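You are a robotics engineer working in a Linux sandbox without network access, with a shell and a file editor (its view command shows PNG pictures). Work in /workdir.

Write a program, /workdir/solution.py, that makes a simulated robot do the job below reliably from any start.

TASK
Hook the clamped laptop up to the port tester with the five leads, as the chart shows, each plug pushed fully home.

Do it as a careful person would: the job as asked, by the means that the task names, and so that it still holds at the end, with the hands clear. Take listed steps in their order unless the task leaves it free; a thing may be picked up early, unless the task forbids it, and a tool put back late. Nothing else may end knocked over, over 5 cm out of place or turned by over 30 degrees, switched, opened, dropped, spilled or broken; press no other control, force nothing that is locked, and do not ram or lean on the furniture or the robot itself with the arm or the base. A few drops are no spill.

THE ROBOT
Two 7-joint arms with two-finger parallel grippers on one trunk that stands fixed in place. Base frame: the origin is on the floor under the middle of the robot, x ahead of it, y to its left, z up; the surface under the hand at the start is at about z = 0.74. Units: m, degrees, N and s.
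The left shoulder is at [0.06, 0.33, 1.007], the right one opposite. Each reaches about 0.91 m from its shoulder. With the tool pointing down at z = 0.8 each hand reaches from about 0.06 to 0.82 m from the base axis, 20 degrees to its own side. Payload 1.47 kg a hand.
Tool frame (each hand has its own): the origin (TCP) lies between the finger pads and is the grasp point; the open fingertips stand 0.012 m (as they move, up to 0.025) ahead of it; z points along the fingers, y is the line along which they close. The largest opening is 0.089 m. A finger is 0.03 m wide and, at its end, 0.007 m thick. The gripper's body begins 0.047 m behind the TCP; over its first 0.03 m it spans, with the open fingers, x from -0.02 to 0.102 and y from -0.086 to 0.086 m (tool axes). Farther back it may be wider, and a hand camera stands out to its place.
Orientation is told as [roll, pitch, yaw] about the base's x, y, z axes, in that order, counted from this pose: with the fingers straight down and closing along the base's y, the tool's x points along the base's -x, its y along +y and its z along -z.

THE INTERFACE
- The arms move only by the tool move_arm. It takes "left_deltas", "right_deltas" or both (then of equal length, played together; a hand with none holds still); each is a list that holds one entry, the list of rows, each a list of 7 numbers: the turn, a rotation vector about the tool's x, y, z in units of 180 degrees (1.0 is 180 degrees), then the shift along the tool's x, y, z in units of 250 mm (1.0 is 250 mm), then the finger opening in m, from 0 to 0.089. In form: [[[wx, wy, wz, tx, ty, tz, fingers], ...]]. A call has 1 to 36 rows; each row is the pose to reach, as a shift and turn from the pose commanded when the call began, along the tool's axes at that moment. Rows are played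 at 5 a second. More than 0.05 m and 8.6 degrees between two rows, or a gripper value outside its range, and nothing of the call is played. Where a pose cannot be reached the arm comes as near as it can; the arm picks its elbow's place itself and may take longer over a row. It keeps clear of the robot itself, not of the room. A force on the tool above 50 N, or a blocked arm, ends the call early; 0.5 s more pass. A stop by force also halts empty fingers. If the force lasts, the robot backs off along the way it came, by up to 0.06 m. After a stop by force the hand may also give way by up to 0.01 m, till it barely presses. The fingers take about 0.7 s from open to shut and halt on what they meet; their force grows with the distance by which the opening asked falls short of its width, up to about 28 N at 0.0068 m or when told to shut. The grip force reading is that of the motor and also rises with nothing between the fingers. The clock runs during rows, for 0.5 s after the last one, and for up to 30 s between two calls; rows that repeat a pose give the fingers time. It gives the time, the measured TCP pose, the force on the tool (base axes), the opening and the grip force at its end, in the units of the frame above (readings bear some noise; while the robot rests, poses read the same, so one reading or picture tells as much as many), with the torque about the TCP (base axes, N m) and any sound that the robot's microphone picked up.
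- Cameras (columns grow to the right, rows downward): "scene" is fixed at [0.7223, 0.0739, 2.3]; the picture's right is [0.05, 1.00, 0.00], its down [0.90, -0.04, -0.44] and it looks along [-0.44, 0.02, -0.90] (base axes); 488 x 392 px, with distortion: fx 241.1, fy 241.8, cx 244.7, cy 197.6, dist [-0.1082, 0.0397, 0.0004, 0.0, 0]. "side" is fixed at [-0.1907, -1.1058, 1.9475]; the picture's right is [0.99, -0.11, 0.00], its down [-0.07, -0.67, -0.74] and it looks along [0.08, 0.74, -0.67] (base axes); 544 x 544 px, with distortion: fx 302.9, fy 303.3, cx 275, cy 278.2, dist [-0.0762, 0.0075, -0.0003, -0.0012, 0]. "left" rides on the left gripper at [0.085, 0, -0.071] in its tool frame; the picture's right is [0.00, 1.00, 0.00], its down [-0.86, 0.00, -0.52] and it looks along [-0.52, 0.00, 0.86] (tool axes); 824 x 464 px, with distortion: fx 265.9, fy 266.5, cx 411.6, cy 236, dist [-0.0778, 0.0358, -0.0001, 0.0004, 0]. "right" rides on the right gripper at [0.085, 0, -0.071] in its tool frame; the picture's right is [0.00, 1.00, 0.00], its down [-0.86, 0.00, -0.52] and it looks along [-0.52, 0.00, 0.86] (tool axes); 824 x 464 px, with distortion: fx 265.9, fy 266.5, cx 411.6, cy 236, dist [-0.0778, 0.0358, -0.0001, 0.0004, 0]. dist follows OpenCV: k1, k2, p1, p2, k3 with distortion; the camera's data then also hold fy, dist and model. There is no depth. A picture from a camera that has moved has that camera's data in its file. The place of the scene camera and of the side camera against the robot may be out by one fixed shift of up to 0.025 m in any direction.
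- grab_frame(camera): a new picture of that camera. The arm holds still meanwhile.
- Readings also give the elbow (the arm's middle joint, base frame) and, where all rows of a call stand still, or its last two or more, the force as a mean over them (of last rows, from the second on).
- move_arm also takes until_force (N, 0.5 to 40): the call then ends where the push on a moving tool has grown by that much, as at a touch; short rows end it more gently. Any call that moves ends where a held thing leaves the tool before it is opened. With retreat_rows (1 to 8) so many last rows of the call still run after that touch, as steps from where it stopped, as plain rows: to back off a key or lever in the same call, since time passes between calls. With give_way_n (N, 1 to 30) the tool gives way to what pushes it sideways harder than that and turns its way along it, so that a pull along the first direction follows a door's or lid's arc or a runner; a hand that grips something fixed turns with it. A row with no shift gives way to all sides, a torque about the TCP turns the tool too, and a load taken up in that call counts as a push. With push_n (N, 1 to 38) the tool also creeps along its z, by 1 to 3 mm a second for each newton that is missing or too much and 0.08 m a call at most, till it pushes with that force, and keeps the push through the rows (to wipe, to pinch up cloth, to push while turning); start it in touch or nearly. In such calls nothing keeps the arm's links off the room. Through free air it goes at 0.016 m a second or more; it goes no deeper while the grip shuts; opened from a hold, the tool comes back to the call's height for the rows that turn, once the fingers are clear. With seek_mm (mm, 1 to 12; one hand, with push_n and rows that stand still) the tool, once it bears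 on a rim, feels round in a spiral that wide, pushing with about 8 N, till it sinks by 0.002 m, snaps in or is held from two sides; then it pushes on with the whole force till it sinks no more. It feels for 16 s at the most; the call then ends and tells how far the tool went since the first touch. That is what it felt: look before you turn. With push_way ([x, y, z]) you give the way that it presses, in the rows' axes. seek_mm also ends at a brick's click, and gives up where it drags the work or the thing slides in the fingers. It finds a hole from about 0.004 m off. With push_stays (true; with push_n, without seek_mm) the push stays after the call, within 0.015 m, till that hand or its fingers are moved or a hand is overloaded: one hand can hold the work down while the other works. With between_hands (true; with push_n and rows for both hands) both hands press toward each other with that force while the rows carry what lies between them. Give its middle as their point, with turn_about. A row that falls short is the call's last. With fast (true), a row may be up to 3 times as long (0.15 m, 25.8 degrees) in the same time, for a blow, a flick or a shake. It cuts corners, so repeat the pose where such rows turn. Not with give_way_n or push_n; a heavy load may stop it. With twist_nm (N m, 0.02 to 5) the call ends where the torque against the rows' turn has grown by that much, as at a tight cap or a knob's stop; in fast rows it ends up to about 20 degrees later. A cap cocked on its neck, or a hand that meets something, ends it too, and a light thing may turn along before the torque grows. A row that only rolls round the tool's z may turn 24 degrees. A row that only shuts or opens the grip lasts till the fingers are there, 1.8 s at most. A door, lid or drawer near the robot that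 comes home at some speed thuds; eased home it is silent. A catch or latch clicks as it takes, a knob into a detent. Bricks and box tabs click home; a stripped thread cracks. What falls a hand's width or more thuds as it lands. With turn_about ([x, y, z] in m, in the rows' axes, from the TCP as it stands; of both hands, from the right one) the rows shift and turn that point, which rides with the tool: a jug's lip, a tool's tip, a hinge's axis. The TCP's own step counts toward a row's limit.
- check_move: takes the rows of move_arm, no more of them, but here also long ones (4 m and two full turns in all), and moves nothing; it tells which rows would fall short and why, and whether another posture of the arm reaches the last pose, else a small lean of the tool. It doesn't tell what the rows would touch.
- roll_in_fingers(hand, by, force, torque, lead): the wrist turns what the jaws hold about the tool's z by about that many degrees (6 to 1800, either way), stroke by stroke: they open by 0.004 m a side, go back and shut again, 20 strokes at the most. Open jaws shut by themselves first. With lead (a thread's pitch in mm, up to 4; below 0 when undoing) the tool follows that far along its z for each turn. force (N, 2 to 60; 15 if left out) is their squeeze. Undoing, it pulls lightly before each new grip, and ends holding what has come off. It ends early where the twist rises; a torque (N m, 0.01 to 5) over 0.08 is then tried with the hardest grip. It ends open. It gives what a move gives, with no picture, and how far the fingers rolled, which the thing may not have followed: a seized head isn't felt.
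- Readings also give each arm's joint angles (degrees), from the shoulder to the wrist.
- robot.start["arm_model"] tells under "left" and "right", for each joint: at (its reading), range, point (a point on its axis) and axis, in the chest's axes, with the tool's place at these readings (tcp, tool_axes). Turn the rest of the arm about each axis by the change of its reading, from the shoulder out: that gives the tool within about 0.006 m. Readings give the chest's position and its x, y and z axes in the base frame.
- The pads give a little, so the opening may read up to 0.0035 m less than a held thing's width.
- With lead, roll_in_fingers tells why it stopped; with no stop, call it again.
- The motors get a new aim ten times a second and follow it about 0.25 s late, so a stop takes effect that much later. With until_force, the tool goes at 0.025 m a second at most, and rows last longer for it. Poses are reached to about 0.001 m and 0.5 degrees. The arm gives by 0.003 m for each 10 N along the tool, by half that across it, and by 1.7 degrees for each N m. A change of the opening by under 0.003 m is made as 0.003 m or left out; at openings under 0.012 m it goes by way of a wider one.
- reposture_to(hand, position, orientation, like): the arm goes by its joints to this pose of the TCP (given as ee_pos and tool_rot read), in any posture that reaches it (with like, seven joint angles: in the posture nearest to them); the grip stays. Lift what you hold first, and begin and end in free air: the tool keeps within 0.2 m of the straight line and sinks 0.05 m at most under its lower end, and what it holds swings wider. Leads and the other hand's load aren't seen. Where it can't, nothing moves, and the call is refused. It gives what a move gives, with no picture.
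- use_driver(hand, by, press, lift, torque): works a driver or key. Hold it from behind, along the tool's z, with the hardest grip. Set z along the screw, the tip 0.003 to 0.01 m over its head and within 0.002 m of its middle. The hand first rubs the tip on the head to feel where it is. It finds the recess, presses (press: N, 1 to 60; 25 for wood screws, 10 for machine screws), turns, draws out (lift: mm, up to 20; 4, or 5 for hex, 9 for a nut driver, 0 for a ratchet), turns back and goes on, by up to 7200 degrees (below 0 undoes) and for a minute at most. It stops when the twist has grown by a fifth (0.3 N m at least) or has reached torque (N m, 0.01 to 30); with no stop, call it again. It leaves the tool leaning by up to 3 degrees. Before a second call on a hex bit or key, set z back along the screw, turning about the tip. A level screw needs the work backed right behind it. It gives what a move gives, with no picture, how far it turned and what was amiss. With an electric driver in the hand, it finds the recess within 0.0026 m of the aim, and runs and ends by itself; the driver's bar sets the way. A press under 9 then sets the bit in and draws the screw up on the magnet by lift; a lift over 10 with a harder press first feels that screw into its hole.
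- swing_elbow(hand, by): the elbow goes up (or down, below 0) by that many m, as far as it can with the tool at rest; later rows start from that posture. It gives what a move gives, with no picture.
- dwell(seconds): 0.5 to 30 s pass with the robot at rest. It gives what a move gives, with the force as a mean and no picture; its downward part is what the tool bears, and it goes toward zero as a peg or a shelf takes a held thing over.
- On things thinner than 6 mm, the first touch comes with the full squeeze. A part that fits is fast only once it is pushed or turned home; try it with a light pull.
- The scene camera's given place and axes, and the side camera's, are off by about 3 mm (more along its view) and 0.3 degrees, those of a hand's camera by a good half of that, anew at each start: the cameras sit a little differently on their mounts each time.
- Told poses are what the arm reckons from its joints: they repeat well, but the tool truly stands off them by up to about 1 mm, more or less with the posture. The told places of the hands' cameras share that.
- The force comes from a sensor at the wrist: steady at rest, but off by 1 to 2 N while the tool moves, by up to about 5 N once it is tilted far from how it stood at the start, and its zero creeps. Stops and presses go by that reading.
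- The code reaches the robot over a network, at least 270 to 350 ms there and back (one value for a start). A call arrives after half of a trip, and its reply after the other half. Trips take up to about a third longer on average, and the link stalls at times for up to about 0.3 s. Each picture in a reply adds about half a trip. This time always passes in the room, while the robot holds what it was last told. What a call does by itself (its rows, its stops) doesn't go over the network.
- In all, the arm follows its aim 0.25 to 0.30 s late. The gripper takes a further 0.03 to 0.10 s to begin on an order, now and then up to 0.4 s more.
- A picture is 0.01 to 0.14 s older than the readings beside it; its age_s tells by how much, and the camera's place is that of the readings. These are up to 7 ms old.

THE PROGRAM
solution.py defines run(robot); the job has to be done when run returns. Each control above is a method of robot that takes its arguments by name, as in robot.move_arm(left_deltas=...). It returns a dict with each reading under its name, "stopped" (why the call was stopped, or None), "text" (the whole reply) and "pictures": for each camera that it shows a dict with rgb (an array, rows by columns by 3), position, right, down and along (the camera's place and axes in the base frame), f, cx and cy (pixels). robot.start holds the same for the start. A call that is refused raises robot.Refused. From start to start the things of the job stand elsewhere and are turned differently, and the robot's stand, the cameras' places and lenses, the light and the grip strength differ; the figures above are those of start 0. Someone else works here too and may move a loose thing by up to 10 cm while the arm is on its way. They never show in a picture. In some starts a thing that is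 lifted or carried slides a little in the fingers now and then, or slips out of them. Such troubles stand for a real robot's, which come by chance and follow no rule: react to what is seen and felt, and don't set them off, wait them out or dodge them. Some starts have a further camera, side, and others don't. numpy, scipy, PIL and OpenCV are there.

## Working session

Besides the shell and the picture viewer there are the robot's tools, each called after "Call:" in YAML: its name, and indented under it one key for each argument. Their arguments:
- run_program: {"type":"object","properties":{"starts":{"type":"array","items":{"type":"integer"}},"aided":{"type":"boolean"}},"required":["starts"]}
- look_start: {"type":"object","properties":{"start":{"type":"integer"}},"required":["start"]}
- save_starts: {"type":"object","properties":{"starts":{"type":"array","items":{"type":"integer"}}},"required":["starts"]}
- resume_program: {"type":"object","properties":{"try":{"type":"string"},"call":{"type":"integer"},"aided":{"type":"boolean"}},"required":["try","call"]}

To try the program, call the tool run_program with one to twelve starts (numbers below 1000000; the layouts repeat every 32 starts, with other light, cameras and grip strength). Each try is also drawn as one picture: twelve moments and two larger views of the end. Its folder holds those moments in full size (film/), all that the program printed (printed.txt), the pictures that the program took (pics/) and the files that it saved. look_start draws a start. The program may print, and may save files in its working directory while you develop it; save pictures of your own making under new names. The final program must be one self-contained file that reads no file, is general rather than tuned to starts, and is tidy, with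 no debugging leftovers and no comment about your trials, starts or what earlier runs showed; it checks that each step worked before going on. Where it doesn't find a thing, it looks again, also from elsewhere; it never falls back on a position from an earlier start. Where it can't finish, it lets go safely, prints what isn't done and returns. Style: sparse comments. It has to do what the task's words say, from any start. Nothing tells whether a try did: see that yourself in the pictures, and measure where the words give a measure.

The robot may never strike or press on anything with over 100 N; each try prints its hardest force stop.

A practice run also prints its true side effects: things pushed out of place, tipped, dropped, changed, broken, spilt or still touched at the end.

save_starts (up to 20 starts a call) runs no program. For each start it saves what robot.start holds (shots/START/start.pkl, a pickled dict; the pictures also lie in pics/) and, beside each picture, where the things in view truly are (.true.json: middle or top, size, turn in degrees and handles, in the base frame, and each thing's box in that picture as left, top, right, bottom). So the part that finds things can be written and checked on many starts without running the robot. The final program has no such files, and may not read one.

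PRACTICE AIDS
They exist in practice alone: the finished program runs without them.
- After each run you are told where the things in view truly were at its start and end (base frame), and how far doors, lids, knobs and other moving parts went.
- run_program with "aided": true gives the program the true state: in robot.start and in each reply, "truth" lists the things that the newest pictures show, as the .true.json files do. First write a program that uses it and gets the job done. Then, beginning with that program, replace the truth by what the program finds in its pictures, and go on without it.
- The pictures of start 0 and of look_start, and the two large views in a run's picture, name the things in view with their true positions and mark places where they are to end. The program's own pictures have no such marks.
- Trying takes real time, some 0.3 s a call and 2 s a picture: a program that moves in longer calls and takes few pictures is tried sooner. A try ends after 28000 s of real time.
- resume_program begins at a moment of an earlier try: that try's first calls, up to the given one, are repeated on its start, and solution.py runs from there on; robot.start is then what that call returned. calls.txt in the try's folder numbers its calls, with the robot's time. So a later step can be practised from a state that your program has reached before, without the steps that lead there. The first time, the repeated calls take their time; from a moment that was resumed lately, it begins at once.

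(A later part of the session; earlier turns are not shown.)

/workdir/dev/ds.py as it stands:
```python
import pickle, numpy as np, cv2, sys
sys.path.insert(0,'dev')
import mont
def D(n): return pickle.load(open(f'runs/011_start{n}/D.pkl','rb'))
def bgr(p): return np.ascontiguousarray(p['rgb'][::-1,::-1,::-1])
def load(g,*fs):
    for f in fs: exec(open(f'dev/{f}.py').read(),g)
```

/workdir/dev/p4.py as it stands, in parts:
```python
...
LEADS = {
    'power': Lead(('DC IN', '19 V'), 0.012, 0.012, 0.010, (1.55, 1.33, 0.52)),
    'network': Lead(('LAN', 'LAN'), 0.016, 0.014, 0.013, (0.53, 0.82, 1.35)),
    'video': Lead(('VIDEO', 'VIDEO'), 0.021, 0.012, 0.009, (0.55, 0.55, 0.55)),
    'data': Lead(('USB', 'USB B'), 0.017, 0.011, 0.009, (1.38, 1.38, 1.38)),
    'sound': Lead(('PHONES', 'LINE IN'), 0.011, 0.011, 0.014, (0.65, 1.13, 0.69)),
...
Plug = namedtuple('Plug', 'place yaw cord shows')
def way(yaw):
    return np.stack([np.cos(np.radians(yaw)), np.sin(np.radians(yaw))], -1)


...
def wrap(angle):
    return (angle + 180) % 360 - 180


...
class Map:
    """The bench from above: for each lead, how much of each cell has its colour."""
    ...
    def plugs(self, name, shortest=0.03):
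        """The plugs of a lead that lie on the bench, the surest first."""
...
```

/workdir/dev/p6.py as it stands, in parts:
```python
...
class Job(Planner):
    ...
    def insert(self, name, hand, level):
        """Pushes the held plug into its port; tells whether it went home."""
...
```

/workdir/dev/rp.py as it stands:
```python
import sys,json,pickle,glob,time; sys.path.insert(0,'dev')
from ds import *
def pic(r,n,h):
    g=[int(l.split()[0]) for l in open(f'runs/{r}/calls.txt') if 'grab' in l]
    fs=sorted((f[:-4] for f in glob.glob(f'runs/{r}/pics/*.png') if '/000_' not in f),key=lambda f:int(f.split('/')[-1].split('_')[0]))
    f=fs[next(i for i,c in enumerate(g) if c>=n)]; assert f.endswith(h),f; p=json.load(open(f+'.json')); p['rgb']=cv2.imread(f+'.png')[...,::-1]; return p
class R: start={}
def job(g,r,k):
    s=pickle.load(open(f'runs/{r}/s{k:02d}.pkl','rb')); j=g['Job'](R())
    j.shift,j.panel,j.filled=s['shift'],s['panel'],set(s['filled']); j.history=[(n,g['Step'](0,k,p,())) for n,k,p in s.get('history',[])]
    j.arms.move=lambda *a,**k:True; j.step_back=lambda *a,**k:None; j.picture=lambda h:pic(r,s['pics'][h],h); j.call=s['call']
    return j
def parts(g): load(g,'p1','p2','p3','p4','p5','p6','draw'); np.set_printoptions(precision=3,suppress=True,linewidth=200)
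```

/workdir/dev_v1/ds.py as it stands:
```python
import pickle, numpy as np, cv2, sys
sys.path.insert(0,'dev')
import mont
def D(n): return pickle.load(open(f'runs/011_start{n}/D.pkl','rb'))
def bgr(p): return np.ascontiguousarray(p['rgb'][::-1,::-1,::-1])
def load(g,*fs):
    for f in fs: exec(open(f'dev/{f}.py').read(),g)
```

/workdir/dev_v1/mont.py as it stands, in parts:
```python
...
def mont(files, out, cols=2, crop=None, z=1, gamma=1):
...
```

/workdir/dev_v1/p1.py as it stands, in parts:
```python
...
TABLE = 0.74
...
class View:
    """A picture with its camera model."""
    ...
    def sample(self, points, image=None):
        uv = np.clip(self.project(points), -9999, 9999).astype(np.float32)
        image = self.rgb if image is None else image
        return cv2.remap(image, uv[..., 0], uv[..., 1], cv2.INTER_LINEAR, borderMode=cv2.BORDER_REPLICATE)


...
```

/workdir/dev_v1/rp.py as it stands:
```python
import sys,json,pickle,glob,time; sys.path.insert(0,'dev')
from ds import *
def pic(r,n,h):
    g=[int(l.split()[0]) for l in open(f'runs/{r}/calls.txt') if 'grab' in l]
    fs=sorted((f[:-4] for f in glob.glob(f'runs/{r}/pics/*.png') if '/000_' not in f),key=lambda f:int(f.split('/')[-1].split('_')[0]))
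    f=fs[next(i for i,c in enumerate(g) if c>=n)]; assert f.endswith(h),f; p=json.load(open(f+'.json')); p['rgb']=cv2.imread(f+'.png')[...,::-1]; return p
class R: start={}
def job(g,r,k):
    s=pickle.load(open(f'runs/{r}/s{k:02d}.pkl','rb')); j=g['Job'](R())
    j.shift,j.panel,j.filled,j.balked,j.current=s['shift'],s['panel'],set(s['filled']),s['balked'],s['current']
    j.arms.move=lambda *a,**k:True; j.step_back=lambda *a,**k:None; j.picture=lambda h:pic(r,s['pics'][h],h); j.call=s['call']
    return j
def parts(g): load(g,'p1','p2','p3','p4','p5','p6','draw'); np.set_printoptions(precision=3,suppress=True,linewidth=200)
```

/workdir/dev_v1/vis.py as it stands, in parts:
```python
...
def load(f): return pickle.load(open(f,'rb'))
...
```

Call:
run_program:
  starts: [2,39,42,43,44,45,46,47]
  aided: true

```text
start 2: the program ran to its end; ended at 48 s after 31 calls; force stops 0; side effects: none; picture: runs/020_start2/film.png
truly, at the start (base frame, m): power lead middle [0.524, 0.046, 0.743]; power plug middle [0.659, 0.069, 0.746], turned -92.0 degrees; power plug middle [0.657, 0.011, 0.746], turned -92.0 degrees; network lead middle [0.443, -0.361, 0.743]; network plug middle [0.558, -0.283, 0.747], turned -68.0 degrees; network plug middle [0.58, -0.337, 0.747], turned -68.0 degrees; video lead middle [0.427, -0.106, 0.744]; video plug middle [0.529, -0.049, 0.746], turned -90.0 degrees; video plug middle [0.579, -0.1, 0.746], turned -82.0 degrees; data lead middle [0.381, 0.181, 0.743]; data plug middle [0.518, 0.173, 0.745], turned -105.0 degrees; data plug middle [0.502, 0.118, 0.745], turned -105.0 degrees; sound lead middle [0.487, -0.155, 0.743]; sound plug middle [0.631, -0.148, 0.745], turned -101.0 degrees; sound plug middle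 [0.612, -0.205, 0.745], turned -89.0 degrees
truly, at the end (base frame, m): power lead middle [0.524, 0.046, 0.743]; power plug middle [0.659, 0.069, 0.746], turned -92.0 degrees; power plug middle [0.657, 0.011, 0.746], turned -92.0 degrees; network lead middle [0.443, -0.361, 0.743]; network plug middle [0.558, -0.283, 0.747], turned -68.0 degrees; network plug middle [0.58, -0.337, 0.747], turned -68.0 degrees; video lead middle [0.427, -0.106, 0.744]; video plug middle [0.529, -0.049, 0.746], turned -90.0 degrees; video plug middle [0.579, -0.1, 0.746], turned -82.0 degrees; data lead middle [0.381, 0.181, 0.743]; data plug middle [0.518, 0.173, 0.745], turned -105.0 degrees; data plug middle [0.502, 0.118, 0.745], turned -105.0 degrees; sound lead middle [0.487, -0.155, 0.743]; sound plug middle [0.631, -0.148, 0.745], turned -101.0 degrees; sound plug middle [0.612, -0.205, 0.745], turned -89.0 degrees; screen cloth middle [0.475, -0.625, 0.756], its own corners [[0.447, -0.508, 0.741], [0.479, -0.602, 0.741], [0.565, -0.75, 0.743], [0.41, -0.597, 0.742]], 28% lying open
9

start 39: the program ran to its end; ended at 46 s after 29 calls; force stops 0; side effects: none; picture: runs/020_start39/film.png
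truly, at the start (base frame, m): power lead middle [0.417, 0.219, 0.743]; power plug middle [0.549, 0.262, 0.746], turned -81.0 degrees; power plug middle [0.553, 0.2, 0.746], turned -83.0 degrees; network lead middle [0.492, -0.262, 0.743]; network plug middle [0.602, -0.176, 0.747], turned -64.0 degrees; network plug middle [0.628, -0.228, 0.747], turned -64.0 degrees; video lead middle [0.506, 0.069, 0.744]; video plug middle [0.618, 0.145, 0.746], turned -73.0 degrees; video plug middle [0.643, 0.092, 0.746], turned -71.0 degrees; data lead middle [0.526, 0.197, 0.744]; data plug middle [0.628, 0.277, 0.745], turned -71.0 degrees; data plug middle [0.666, 0.228, 0.745], turned -65.0 degrees; sound lead middle [0.46, 0.037, 0.744]; sound plug middle [0.6, 0.027, 0.746], turned -101.0 degrees; sound plug middle [0.584, -0.027, 0.745], turned -106.0 degrees
truly, at the end (base frame, m): power lead middle [0.417, 0.219, 0.743]; power plug middle [0.549, 0.262, 0.746], turned -81.0 degrees; power plug middle [0.553, 0.2, 0.746], turned -83.0 degrees; network lead middle [0.492, -0.262, 0.743]; network plug middle [0.602, -0.176, 0.747], turned -64.0 degrees; network plug middle [0.628, -0.228, 0.747], turned -64.0 degrees; video lead middle [0.506, 0.069, 0.744]; video plug middle [0.618, 0.145, 0.746], turned -73.0 degrees; video plug middle [0.643, 0.092, 0.746], turned -71.0 degrees; data lead middle [0.526, 0.197, 0.744]; data plug middle [0.628, 0.277, 0.745], turned -71.0 degrees; data plug middle [0.666, 0.228, 0.745], turned -65.0 degrees; sound lead middle [0.46, 0.037, 0.744]; sound plug middle [0.6, 0.027, 0.746], turned -101.0 degrees; sound plug middle [0.584, -0.027, 0.745], turned -106.0 degrees; screen cloth middle [0.475, -0.425, 0.756], its own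 corners [[0.45, -0.307, 0.741], [0.478, -0.402, 0.741], [0.564, -0.55, 0.743], [0.409, -0.398, 0.742]], 28% lying open
8

start 42: the program ran to its end; ended at 46 s after 31 calls; force stops 0; side effects: none; picture: runs/020_start42/film.png
truly, at the start (base frame, m): power lead middle [0.467, 0.105, 0.743]; power plug middle [0.594, 0.156, 0.746], turned -80.0 degrees; power plug middle [0.604, 0.099, 0.746], turned -80.0 degrees; network lead middle [0.542, -0.347, 0.743]; network plug middle [0.649, -0.258, 0.747], turned -62.0 degrees; network plug middle [0.676, -0.31, 0.747], turned -62.0 degrees; video lead middle [0.453, -0.068, 0.743]; video plug middle [0.59, -0.066, 0.746], turned -101.0 degrees; video plug middle [0.578, -0.123, 0.746], turned -101.0 degrees; data lead middle [0.539, 0.191, 0.743]; data plug middle [0.665, 0.236, 0.745], turned -77.0 degrees; data plug middle [0.678, 0.179, 0.745], turned -77.0 degrees; sound lead middle [0.52, -0.183, 0.743]; sound plug middle [0.649, -0.129, 0.745], turned -79.0 degrees; sound plug middle [0.66, -0.186, 0.745], turned -79.0 degrees
truly, at the end (base frame, m): power lead middle [0.467, 0.105, 0.743]; power plug middle [0.594, 0.156, 0.746], turned -80.0 degrees; power plug middle [0.604, 0.099, 0.746], turned -80.0 degrees; network lead middle [0.542, -0.347, 0.743]; network plug middle [0.649, -0.258, 0.747], turned -62.0 degrees; network plug middle [0.676, -0.31, 0.747], turned -62.0 degrees; video lead middle [0.453, -0.068, 0.743]; video plug middle [0.59, -0.066, 0.746], turned -101.0 degrees; video plug middle [0.578, -0.123, 0.746], turned -101.0 degrees; data lead middle [0.539, 0.191, 0.743]; data plug middle [0.665, 0.236, 0.745], turned -77.0 degrees; data plug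 middle [0.678, 0.179, 0.745], turned -77.0 degrees; sound lead middle [0.52, -0.183, 0.743]; sound plug middle [0.649, -0.129, 0.745], turned -79.0 degrees; sound plug middle [0.66, -0.186, 0.745], turned -79.0 degrees; screen cloth middle [0.525, -0.525, 0.756], its own corners [[0.497, -0.408, 0.741], [0.529, -0.502, 0.741], [0.615, -0.65, 0.743], [0.46, -0.497, 0.742]], 28% lying open
9

start 43: the program ran to its end; ended at 56 s after 29 calls; force stops 0; side effects: none; picture: runs/020_start43/film.png
truly, at the start (base frame, m): power lead middle [0.573, 0.091, 0.743]; power plug middle [0.703, 0.136, 0.746], turned -83.0 degrees; power plug middle [0.71, 0.078, 0.746], turned -83.0 degrees; network lead middle [0.596, -0.443, 0.744]; network plug middle [0.689, -0.339, 0.747], turned -54.0 degrees; network plug middle [0.723, -0.386, 0.747], turned -54.0 degrees; video lead middle [0.488, -0.025, 0.743]; video plug middle [0.625, -0.04, 0.746], turned -109.0 degrees; video plug middle [0.606, -0.095, 0.746], turned -109.0 degrees; data lead middle [0.574, 0.275, 0.743]; data plug middle [0.711, 0.277, 0.745], turned -101.0 degrees; data plug middle [0.7, 0.22, 0.745], turned -101.0 degrees; sound lead middle [0.51, -0.207, 0.743]; sound plug middle [0.644, -0.169, 0.745], turned -86.0 degrees; sound plug middle [0.648, -0.227, 0.745], turned -86.0 degrees; screen cloth middle [0.525, -0.575, 0.757], its own corners [[0.497, -0.457, 0.743], [0.529, -0.551, 0.741], [0.615, -0.7, 0.743], [0.459, -0.547, 0.742]], 28% lying open
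truly, at the end (base frame, m): power lead middle [0.573, 0.091, 0.743]; power plug middle [0.703, 0.136, 0.746], turned -83.0 degrees; power plug middle [0.71, 0.078, 0.746], turned -83.0 degrees; network lead middle [0.596, -0.443, 0.744]; network plug middle [0.689, -0.339, 0.747], turned -54.0 degrees; network plug middle [0.723, -0.386, 0.747], turned -54.0 degrees; video lead middle [0.488, -0.025, 0.743]; video plug middle [0.625, -0.04, 0.746], turned -109.0 degrees; video plug middle [0.606, -0.095, 0.746], turned -109.0 degrees; data lead middle [0.574, 0.275, 0.743]; data plug middle [0.711, 0.277, 0.745], turned -101.0 degrees; data plug middle [0.7, 0.22, 0.745], turned -101.0 degrees; sound lead middle [0.51, -0.207, 0.743]; sound plug middle [0.644, -0.169, 0.745], turned -86.0 degrees; sound plug middle [0.648, -0.227, 0.745], turned -86.0 degrees; screen cloth middle [0.525, -0.575, 0.757], its own corners [[0.497, -0.457, 0.743], [0.529, -0.551, 0.741], [0.615, -0.7, 0.743], [0.459, -0.547, 0.742]], 28% lying open
8

start 44: the program ran to its end; ended at 40 s after 28 calls; force stops 0; side effects: none; picture: runs/020_start44/film.png
truly, at the start (base frame, m): power lead middle [0.456, 0.115, 0.743]; power plug middle [0.585, 0.162, 0.746], turned -82.0 degrees; power plug middle [0.593, 0.104, 0.746], turned -82.0 degrees; network lead middle [0.571, -0.348, 0.743]; network plug middle [0.695, -0.285, 0.747], turned -75.0 degrees; network plug middle [0.71, -0.341, 0.747], turned -75.0 degrees; video lead middle [0.488, -0.059, 0.744]; video plug middle [0.615, -0.002, 0.746], turned -69.0 degrees; video plug middle [0.617, -0.039, 0.746], turned -70.0 degrees; data lead middle [0.487, 0.238, 0.743]; data plug middle [0.606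, 0.306, 0.745], turned -73.0 degrees; data plug middle [0.623, 0.25, 0.745], turned -73.0 degrees; sound lead middle [0.542, -0.128, 0.743]; sound plug middle [0.682, -0.12, 0.745], turned -95.0 degrees; sound plug middle [0.673, -0.177, 0.745], turned -99.0 degrees; swab tube middle [0.725, -0.387, 0.784], turned -90.0 degrees
truly, at the end (base frame, m): power lead middle [0.456, 0.115, 0.743]; power plug middle [0.585, 0.162, 0.746], turned -82.0 degrees; power plug middle [0.593, 0.104, 0.746], turned -82.0 degrees; network lead middle [0.571, -0.348, 0.743]; network plug middle [0.695, -0.285, 0.747], turned -75.0 degrees; network plug middle [0.71, -0.341, 0.747], turned -75.0 degrees; video lead middle [0.488, -0.059, 0.744]; video plug middle [0.615, -0.002, 0.746], turned -69.0 degrees; video plug middle [0.617, -0.039, 0.746], turned -70.0 degrees; data lead middle [0.487, 0.238, 0.743]; data plug middle [0.606, 0.306, 0.745], turned -73.0 degrees; data plug middle [0.623, 0.25, 0.745], turned -73.0 degrees; sound lead middle [0.542, -0.128, 0.743]; sound plug middle [0.682, -0.12, 0.745], turned -95.0 degrees; sound plug middle [0.673, -0.177, 0.745], turned -99.0 degrees; screen cloth middle [0.525, -0.525, 0.756], its own corners [[0.497, -0.408, 0.741], [0.529, -0.502, 0.741], [0.615, -0.65, 0.743], [0.46, -0.497, 0.742]], 28% lying open
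8

start 45: the program ran to its end; ended at 50 s after 33 calls; force stops 0; side effects: none; picture: runs/020_start45/film.png
truly, at the start (base frame, m): power lead middle [0.359, 0.096, 0.742]; power plug middle [0.492, 0.124, 0.746], turned -86.0 degrees; power plug middle [0.495, 0.07, 0.746], turned -87.0 degrees; network lead middle [0.469, -0.279, 0.743]; network plug middle [0.601, -0.236, 0.747], turned -84.0 degrees; network plug middle [0.607, -0.294, 0.747], turned -84.0 degrees; video lead middle [0.475, 0.026, 0.744]; video plug middle [0.611, 0.029, 0.746], turned -99.0 degrees; video plug middle [0.602, -0.028, 0.746], turned -99.0 degrees; data lead middle [0.493, 0.15, 0.743]; data plug middle [0.611, 0.184, 0.745], turned -67.0 degrees; data plug middle [0.634, 0.13, 0.745], turned -67.0 degrees; sound lead middle [0.492, -0.115, 0.743]; sound plug middle [0.631, -0.127, 0.745], turned -107.0 degrees; sound plug middle [0.614, -0.183, 0.745], turned -107.0 degrees; swab tube middle [0.675, -0.387, 0.784], turned -90.0 degrees
truly, at the end (base frame, m): power lead middle [0.359, 0.096, 0.742]; power plug middle [0.492, 0.124, 0.746], turned -86.0 degrees; power plug middle [0.495, 0.07, 0.746], turned -87.0 degrees; network lead middle [0.469, -0.279, 0.743]; network plug middle [0.601, -0.236, 0.747], turned -84.0 degrees; network plug middle [0.607, -0.294, 0.747], turned -84.0 degrees; video lead middle [0.475, 0.026, 0.744]; video plug middle [0.611, 0.029, 0.746], turned -99.0 degrees; video plug middle [0.602, -0.028, 0.746], turned -99.0 degrees; data lead middle [0.493, 0.15, 0.743]; data plug middle [0.611, 0.184, 0.745], turned -67.0 degrees; data plug middle [0.634, 0.13, 0.745], turned -67.0 degrees; sound lead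 middle [0.492, -0.115, 0.743]; sound plug middle [0.631, -0.127, 0.745], turned -107.0 degrees; sound plug middle [0.614, -0.183, 0.745], turned -107.0 degrees; screen cloth middle [0.475, -0.525, 0.756], its own corners [[0.447, -0.408, 0.741], [0.479, -0.502, 0.741], [0.565, -0.65, 0.743], [0.41, -0.497, 0.742]], 28% lying open
10

start 46: the program ran to its end; ended at 48 s after 31 calls; force stops 0; side effects: none; picture: runs/020_start46/film.png
truly, at the start (base frame, m): power lead middle [0.467, 0.199, 0.743]; power plug middle [0.598, 0.157, 0.746], turned -120.0 degrees; power plug middle [0.569, 0.107, 0.746], turned -120.0 degrees; network lead middle [0.443, -0.298, 0.743]; network plug middle [0.579, -0.272, 0.747], turned -91.0 degrees; network plug middle [0.578, -0.33, 0.747], turned -91.0 degrees; video lead middle [0.479, -0.026, 0.743]; video plug middle [0.595, 0.047, 0.746], turned -70.0 degrees; video plug middle [0.615, -0.007, 0.746], turned -70.0 degrees; data lead middle [0.336, 0.188, 0.743]; data plug middle [0.448, 0.269, 0.746], turned -67.0 degrees; data plug middle [0.469, 0.215, 0.746], turned -64.0 degrees; sound lead middle [0.425, -0.202, 0.743]; sound plug middle [0.54, -0.122, 0.745], turned -67.0 degrees; sound plug middle [0.562, -0.176, 0.745], turned -67.0 degrees; swab tube middle [0.625, -0.387, 0.784], turned -90.0 degrees
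truly, at the end (base frame, m): power lead middle [0.467, 0.199, 0.743]; power plug middle [0.598, 0.157, 0.746], turned -120.0 degrees; power plug middle [0.569, 0.107, 0.746], turned -120.0 degrees; network lead middle [0.443, -0.298, 0.743]; network plug middle [0.579, -0.272, 0.747], turned -91.0 degrees; network plug middle [0.578, -0.33, 0.747], turned -91.0 degrees; video lead middle [0.479, -0.026, 0.743]; video plug middle [0.595, 0.047, 0.746], turned -70.0 degrees; video plug middle [0.615, -0.007, 0.746], turned -70.0 degrees; data lead middle [0.336, 0.188, 0.743]; data plug middle [0.448, 0.269, 0.746], turned -67.0 degrees; data plug middle [0.469, 0.215, 0.746], turned -64.0 degrees; sound lead middle [0.425, -0.202, 0.743]; sound plug middle [0.54, -0.122, 0.745], turned -67.0 degrees; sound plug middle [0.562, -0.176, 0.745], turned -67.0 degrees; screen cloth middle [0.425, -0.525, 0.756], its own corners [[0.397, -0.408, 0.741], [0.429, -0.502, 0.741], [0.515, -0.65, 0.743], [0.36, -0.497, 0.742]], 28% lying open
9

start 47: the program ran to its end; ended at 50 s after 33 calls; force stops 0; side effects: none; picture: runs/020_start47/film.png
truly, at the start (base frame, m): power lead middle [0.379, 0.154, 0.744]; power plug middle [0.511, 0.11, 0.746], turned -124.0 degrees; power plug middle [0.476, 0.06, 0.746], turned -114.0 degrees; network lead middle [0.447, -0.245, 0.743]; network plug middle [0.584, -0.225, 0.747], turned -94.0 degrees; network plug middle [0.581, -0.283, 0.747], turned -94.0 degrees; video lead middle [0.441, -0.021, 0.743]; video plug middle [0.56, 0.048, 0.746], turned -72.0 degrees; video plug middle [0.578, -0.007, 0.746], turned -72.0 degrees; data lead middle [0.323, 0.158, 0.744]; data plug middle [0.435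, 0.238, 0.746], turned -67.0 degrees; data plug middle [0.456, 0.185, 0.745], turned -72.0 degrees; sound lead middle [0.427, -0.107, 0.743]; sound plug middle [0.565, -0.081, 0.745], turned -91.0 degrees; sound plug middle [0.563, -0.139, 0.745], turned -91.0 degrees; swab tube middle [0.625, -0.387, 0.784], turned -90.0 degrees
truly, at the end (base frame, m): power lead middle [0.379, 0.154, 0.744]; power plug middle [0.511, 0.11, 0.746], turned -124.0 degrees; power plug middle [0.476, 0.06, 0.746], turned -114.0 degrees; network lead middle [0.447, -0.245, 0.743]; network plug middle [0.584, -0.225, 0.747], turned -94.0 degrees; network plug middle [0.581, -0.283, 0.747], turned -94.0 degrees; video lead middle [0.441, -0.021, 0.743]; video plug middle [0.56, 0.048, 0.746], turned -72.0 degrees; video plug middle [0.578, -0.007, 0.746], turned -72.0 degrees; data lead middle [0.323, 0.158, 0.744]; data plug middle [0.435, 0.238, 0.746], turned -67.0 degrees; data plug middle [0.456, 0.185, 0.745], turned -72.0 degrees; sound lead middle [0.427, -0.107, 0.743]; sound plug middle [0.565, -0.081, 0.745], turned -91.0 degrees; sound plug middle [0.563, -0.139, 0.745], turned -91.0 degrees; screen cloth middle [0.425, -0.525, 0.756], its own corners [[0.397, -0.408, 0.741], [0.429, -0.502, 0.741], [0.515, -0.65, 0.743], [0.36, -0.497, 0.742]], 28% lying open
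10
```

```bash
cd /workdir && cat > dev/t14.py <<'E'
import sys,glob; sys.path.insert(0,'dev')
from rp import *
parts(globals())
import os
if not os.path.exists('dev/near.pkl'):
  S=[]
  for f in sorted(glob.glob('runs/020_*/N.pkl')):
    d=pickle.load(open(f,'rb')); j=Job(R()); j.panel=d['panel']
    for e in d['near']:
        p=Plug(*e['plug']); n=e['name']; v=View(e['pic'],d['shift'][e['hand']])
        t=min((t for t in e['truth'] if t['name']==n+' plug'),key=lambda t:np.linalg.norm(np.array(t['centre'][:2])-p.place))
        yaw=t['yaw']+90; c=np.array(t['centre'][:2])-way(yaw)*(LEADS[n].tip-0.01)/2
        m=Map([v],p.place-0.07,p.place+0.07,0.0005,j.hidden); ps=[q for q in m.plugs(n,0) if np.linalg.norm(q.place-p.place)<0.012]
        S.append(dict(s=f[14:-6],n=n,pic=e['pic'],shift=d['shift'][e['hand']],c=c,yaw=yaw,far=(p.place,p.yaw),old=(ps[0].place,ps[0].yaw) if ps else None))
  pickle.dump(S,open('dev/near.pkl','wb'))
S=pickle.load(open('dev/near.pkl','rb'))
def err(e,p): return [(p[0]-e['c'])@way(e['yaw'])*1000,(p[0]-e['c'])@way(e['yaw']+90)*1000,wrap(p[1]-e['yaw'])]
def report(tag,f):
    print(tag)
    for n in LEADS:
        E=np.array([err(e,p)+list(p[2:]) for e in S if e['n']==n for p in [f(e)] if p is not None])
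        print('  ',n[:5],len(E),'mean',E.mean(0).round(2),'min',E.min(0).round(2),'max',E.max(0).round(2))
if __name__=='__main__':
    report('far',lambda e:e['far']); report('old',lambda e:e['old'])
    ims=[]
    for e in S:
        if e['s'] not in('2','39','45'): continue
        v=View(e['pic'],e['shift']); g=np.linspace(.03,-.03,200)
        G=e['c']+g[:,None,None]*way(e['yaw'])+g[None,:,None]*way(e['yaw']+90)
        ims.append(np.clip(v.sample(np.dstack([G,np.full((200,200),TABLE+LEADS[e['n']].height/2)])),0,255).astype(np.uint8)[...,::-1].copy())
    mont.mont(ims,'v/a.png',9)
E
python dev/t14.py; python - <<'E'
import sys,glob; sys.path.insert(0,'dev'); import mont,cv2
ims=[]
for s in (39,42,43):
    f=sorted(glob.glob(f'runs/020_start{s}/pics/*right.png'))[-1]; im=cv2.imread(f)[::-1,::-1]; ims.append(cv2.resize(im[130:464,200:620],None,fx=1.5,fy=1.5,interpolation=cv2.INTER_CUBIC))
mont.mont(ims,'v/b.png',3)
E
```

```text
far
   power 16 mean [-1.46 -0.56  0.97] min [-3.1  -1.74 -0.57] max [1.02 0.47 4.46]
   netwo 9 mean [-2.04 -0.95  1.96] min [-3.52 -3.56  0.96] max [-0.54  0.62  3.36]
   video 15 mean [-2.18 -1.23 -0.83] min [-3.96 -4.72 -3.07] max [-0.44  1.73  3.6 ]
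   data 15 mean [ 1.17  0.06 -0.16] min [-1.43 -2.16 -5.52] max [6.41 2.21 2.9 ]
   sound 16 mean [-2.56 -1.05 -0.45] min [-3.78 -4.22 -1.14] max [-1.2   0.75  0.73]
old
   power 16 mean [-0.72  0.07 -0.3 ] min [-2.26 -1.3  -1.01] max [0.53 0.83 0.54]
   netwo 9 mean [-0.36 -0.36 -0.59] min [-1.43 -1.91 -1.23] max [0.91 1.03 1.14]
   video 15 mean [-0.46 -0.29 -0.17] min [-1.73 -1.75 -1.39] max [0.73 0.96 1.51]
   data 15 mean [ 3.4  0.3 -0.1] min [-0.36 -0.86 -1.21] max [5.39 1.42 1.67]
   sound 16 mean [-1.04 -0.23 -0.37] min [-2.15 -1.74 -0.99] max [0.21 1.2  0.37]
```

```bash
cd /workdir && ls dev runs && wc -l dev/p*.py && cat dev/p1.py dev/p2.py dev/p3.py
```

```text
dev:
base.py
build.sh
bx.sh
cal.pkl
dbg.py
draw.py
ds.py
lay.py
mont.py
ms.py
near.pkl
p1.py
p2.py
p3.py
p4.py
p5.py
p6.py
rp.py
t1.py
t10.py
t11.py
t12.py
t13.py
t14.py
t2.py
t3.py
t4.py
t5.py
t6.py
t7.py
t8.py
t9.py
vis.py
x1.py
x2.py
x3.py
x4.py
x5.py
x6.py

runs:
002_start0
003_start0
004_start0
005_start0
006_start0
007_start0
008_start0
009_start0
010_start0
011_start0
011_start1
011_start10
011_start11
011_start2
011_start3
011_start4
011_start5
011_start6
011_start7
011_start8
011_start9
012_start4
012_start7
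012_start8
012_start9
013_start3
013_start4
013_start7
013_start9
014_start0
014_start12
014_start8
015_start3
015_start8
016_start3
017_start0
017_start3
017_start4
017_start8
018_start0
018_start2
018_start4
018_start7
018_start8
018_start9
019_start2
020_start2
020_start39
020_start42
020_start43
020_start44
020_start45
020_start46
020_start47
  135 dev/p1.py
   60 dev/p2.py
   32 dev/p3.py
  196 dev/p4.py
  284 dev/p5.py
  135 dev/p6.py
  842 total
from collections import namedtuple

import cv2
import numpy as np
from scipy import ndimage, optimize
from scipy.spatial import distance
from scipy.spatial.transform import Rotation

TABLE = 0.74
PORT_HEIGHT = 0.042
PORT_PITCH = 0.033
UP = np.array([0.0, 0.0, 1.0])

# Front panels in mm: label, label width, label height, port width, port height (0: round).
PANELS = {
    'laptop': dict(half=103.5, low=-10.5, high=16.5, label_at=11.5, ink=-1, ports=[
        ('DC IN', 22, 5.7, 6.5, 0), ('LAN', 17, 5.7, 13, 9), ('VIDEO', 25, 5.7, 15.2, 5.7),
        ('USB', 16.8, 5.7, 13.2, 5.7), ('PHONES', 26, 4.2, 4.5, 0), ('MIC', 14.5, 5.7, 4.5, 0)]),
    'tester': dict(half=122, low=-14, high=27, label_at=15.8, ink=1, ports=[
        ('12 V', 17.3, 6, 6.5, 0), ('19 V', 17, 6, 6.5, 0), ('LAN', 17.2, 6, 13, 9), ('VIDEO', 25.3, 6, 15.2, 5.7),
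        ('USB A', 25.3, 6, 13.2, 5.7), ('USB B', 25.5, 6, 13.2, 5.7), ('LINE IN', 26, 5.4, 4.5, 0)]),
}


def heading(yaw):
    a = np.radians(yaw)
    return np.array([np.cos(a), np.sin(a), 0.0]), np.array([-np.sin(a), np.cos(a), 0.0])


class View:
    """A picture with its camera model."""

    def __init__(self, pic, shift=(0, 0, 0)):
        self.rgb = np.asarray(pic['rgb'], np.float32)
        u, _, vt = np.linalg.svd(np.array([pic['right'], pic['down'], pic['along']], float))
        self.axes = u @ vt
        self.origin = np.array(pic['position'], float) + np.asarray(shift) @ self.axes
        self.focal = np.array([pic['f'], pic.get('fy', pic['f'])])
        self.centre = np.array([pic['cx'], pic['cy']])
        self.dist = np.array(pic.get('dist', [0] * 5), float)

    def project(self, points):
        q = (np.asarray(points, float) - self.origin) @ self.axes.T
        x, y = (q[..., i] / np.maximum(q[..., 2], 1e-4) for i in (0, 1))
        k1, k2, p1, p2, k3 = self.dist
        r = np.minimum(x * x + y * y, 5.0)
        s = 1 + r * (k1 + r * (k2 + r * k3))
        xy = [x * s + 2 * p1 * x * y + p2 * (r + 2 * x * x), y * s + p1 * (r + 2 * y * y) + 2 * p2 * x * y]
        return np.stack(xy, -1) * self.focal + self.centre

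    def sample(self, points, image=None):
        uv = np.clip(self.project(points), -9999, 9999).astype(np.float32)
        image = self.rgb if image is None else image
        return cv2.remap(image, uv[..., 0], uv[..., 1], cv2.INTER_LINEAR, borderMode=cv2.BORDER_REPLICATE)


def panel_layers(name, res):
    """Drawings of a panel's labels, port rims and port holes, and their pixels' places (m)."""
    panel, k = PANELS[name], 10
    half = panel['half'] - 4
    size = (int((panel['high'] - panel['low']) * k), int(2 * half * k))
    layers = np.zeros((3,) + size, np.uint8)
    for i, (text, tw, th, pw, ph) in enumerate(panel['ports']):
        cx = int((half + (i - (len(panel['ports']) - 1) / 2) * PORT_PITCH * 1000) * k)
        cy = int(panel['high'] * k)
        word = np.zeros((200, 900), np.uint8)
        cv2.putText(word, text, (20, 140), cv2.FONT_HERSHEY_SIMPLEX, 4, 255, 16)
        x, y, w, h = cv2.boundingRect(word)
        word = cv2.resize(word[y:y + h, x:x + w], (int(tw * k), int(th * k)), interpolation=cv2.INTER_AREA)
        y, x = cy - int((panel['label_at'] + th / 2) * k), cx - word.shape[1] // 2
        layers[0, y:y + word.shape[0], x:x + word.shape[1]] = word
        for layer, grow in ((1, 0.7), (2, 0)):
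            a, b = int((pw / 2 + grow) * k), int((ph / 2 + grow) * k)
            if ph:
                layers[layer, cy - b:cy + b, cx - a:cx + a] = 255
            else:
                cv2.circle(layers[layer], (cx, cy), a, 255, -1)
    layers[1] -= layers[2]
    h, w = (round(s / k / 1000 / res) for s in size)
    across = (half - (np.arange(w) + 0.5) * size[1] / k / w) / 1000
    up = (panel['high'] - (np.arange(h) + 0.5) * size[0] / k / h) / 1000
    return [cv2.resize(l.astype(np.float32) / 255, (w, h), interpolation=cv2.INTER_AREA) for l in layers], across, up


def panel_grid(pose, across, up):
    return pose[:3] + across[None, :, None] * heading(pose[3])[1] + up[:, None, None] * UP


def band(image, fine, coarse):
    return cv2.GaussianBlur(image, (0, 0), fine) - cv2.GaussianBlur(image, (0, 0), coarse)


def search_panel(view, name):
    """Match score and rough pose [x, y, z, yaw] of the middle of a panel's row of ports."""
    res = 0.0015
    (words, rims, holes), across, up = panel_layers(name, res)
    drawing = PANELS[name]['ink'] * words + 0.2 * rims - (0.1 if PANELS[name]['ink'] > 0 else 1) * holes
    pattern = band(cv2.GaussianBlur(drawing, (0, 0), 0.8), 1, 5)
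    grey = np.sqrt(view.rgb.mean(2))
    wide = np.arange(0.6, -0.6, across[1] - across[0])
    best = (-1, None)
    for yaw in (0, -5, 5, -10, 10):
        for x in np.arange(0.5, 0.92, 0.003):
            pose = np.array([x, 0, TABLE + PORT_HEIGHT, yaw])
            strip = band(view.sample(panel_grid(pose, wide, up), grey), 1, 5)
            scores = cv2.matchTemplate(strip, pattern, cv2.TM_CCOEFF_NORMED)[0]
            i = int(scores.argmax())
            if scores[i] > best[0]:
                pose[:3] += (wide[i] - across[0]) * heading(yaw)[1]
                best = (float(scores[i]), pose)
    return best


def fit_panel(view, name, pose):
    """Refines a panel's pose from a near view; gives the explained share of the picture and the pose."""
    layers, across, up = panel_layers(name, 0.0005)
    grey = view.rgb.mean(2)
    slot = np.round(across / PORT_PITCH + (len(PANELS[name]['ports']) - 1) / 2)
    scale = np.array([0.001, 0.001, 0.001, 0.3])
    for fine in (6, 3, 1.5):
        basis = [band(cv2.GaussianBlur(l * (slot == i), (0, 0), 1), fine, 4 * fine)[::2, ::2].ravel()
                 for l in layers for i in range(len(PANELS[name]['ports']))]
        q = np.linalg.qr(np.array(basis).T)[0]

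        def rest(step):
            seen = band(view.sample(panel_grid(pose + step * scale, across, up), grey), fine, 4 * fine)
            seen = seen[::2, ::2].ravel().astype(float)
            seen /= np.linalg.norm(seen) + 1e-9
            return seen - q @ (q.T @ seen)

        for _ in range(6):
            slope = np.stack([(rest(e) - rest(-e)) / 0.6 for e in 0.3 * np.eye(4)], 1)
            step = -np.linalg.lstsq(slope, rest(np.zeros(4)), rcond=None)[0]
            pose = pose + np.clip(step, -3, 3) * scale
    return 1 - float(np.sum(rest(np.zeros(4)) ** 2)), pose


HANDS = ('left', 'right')
SIDE = {'left': 1, 'right': -1}
WIDE = 0.089
FINGER = 0.0258
CAMERA = np.array([0.085, 0.0, -0.071])


def attitude(yaw=0.0, pitch=0.0, roll=0.0):
    return Rotation.from_euler('xyz', [roll, pitch, yaw], degrees=True).as_matrix() @ np.diag([-1.0, 1.0, -1.0])


class Arms:
    """Straight moves of one or both hands, told in the base frame."""

    def __init__(self, robot):
        self.robot = robot
        self.reading = robot.start
        self.opening = dict.fromkeys(HANDS, WIDE)
        self.sounds = ''

    def pose(self, hand):
        return np.array(self.reading[hand + '_ee_pos'], float), attitude(*self.reading[hand + '_tool_rot'][::-1])

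    def change(self, hand, place, turn=None):
        here, facing = self.pose(hand)
        spin = np.zeros(3) if turn is None else Rotation.from_matrix(facing.T @ turn).as_rotvec(degrees=True)
        return np.r_[spin / 180, (place - here) @ facing / 0.25]

    def play(self, changes, **options):
        rows = {hand + '_deltas': [[[*map(float, change), self.opening[hand]] for change in path]] for hand, path in changes.items()}
        self.reading = self.robot.move_arm(**rows, **options)
        self.sounds += str(self.reading.get('heard') or '')

    def move(self, goals, step=0.045, settle=0, **options):
        """Tells whether the hands got there."""
        for _ in range(4):
            changes = {hand: self.change(hand, *goal) for hand, goal in goals.items()}
            count = int(max(max(np.linalg.norm(c[:3]) * 180 / 8, np.linalg.norm(c[3:]) * 0.25 / step) for c in changes.values())) + 1
            parts = np.minimum(np.arange(1, count + settle + 1) / count, 1)[:36]
            self.play({hand: np.outer(parts, change) for hand, change in changes.items()}, **options)
            if parts[-1] == 1 or self.reading['stopped']:
                break
        rest = [self.change(hand, *goal) for hand, goal in goals.items()]
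        return all(np.linalg.norm(c[:3]) * 180 < 3 and np.linalg.norm(c[3:]) * 0.25 < 0.004 for c in rest)

    def reposture(self, hand, place, angles, like):
        try:
            self.reading = self.robot.reposture_to(hand=hand, position=[*map(float, place)], orientation=angles, like=like)
        except self.robot.Refused:
            pass

    def shift(self, hand, by, **options):
        return self.move({hand: (self.pose(hand)[0] + by,)}, **options)

    def grip(self, hand, opening):
        self.opening[hand] = opening
        self.shift(hand, 0)
        return self.reading[hand + '_opening']


def finger_edges():
    """Points on the outline of the open fingers, and the way out of it at each (tool frame)."""
    points, ways = [], []
    for side in (1, -1):
        for a, b, way in (((-15, 44.5, -16), (-15, 44.5, 7), (-2, 0, 0)), ((-10, 44.5, 11.8), (10, 44.5, 11.8), (0, 0, 2)),
                          ((15, 51.7, -4), (15, 51.7, 8), (0, 1, 0)), ((15, 47, 11.2), (15, 50.5, 11.2), (0, 0, 1))):
            points += list(np.linspace(a, b, 16) * [1, side, 1])
            ways += [np.multiply(way, [1, side, 1])] * 16
    return np.array(points) / 1000, np.array(ways) / 1000


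def mounting_shift(pic):
    """How far a hand camera truly sits from its told place (camera axes), by the open fingers in its picture."""
    view = View(pic)
    tilt = np.array([[0, 1, 0], [-0.856, 0, -0.517], [-0.517, 0, 0.856]])
    points, ways = finger_edges()
    points, ways = view.origin + (points - CAMERA) @ tilt.T @ view.axes, ways @ tilt.T @ view.axes
    grey = np.clip(view.rgb.mean(2), 0, np.median(view.rgb))

    def contrast(shifts, reach):
        places = points - (shifts @ view.axes)[:, None]
        return (view.sample(places + reach * ways, grey) - view.sample(places - reach * ways, grey)).mean(1)

    shift = np.zeros(3)
    cube = np.mgrid[-5:6, -5:6, -5:6].reshape(3, -1).T
    for step, reach in ((0.0012, 0.9), (0.0003, 0.5), (0.0001, 0.4)):
        tries = shift + step * cube
        scores = contrast(tries, reach)
        shift = tries[scores.argmax()]
    return float(scores.max() / np.median(view.rgb)), shift
```

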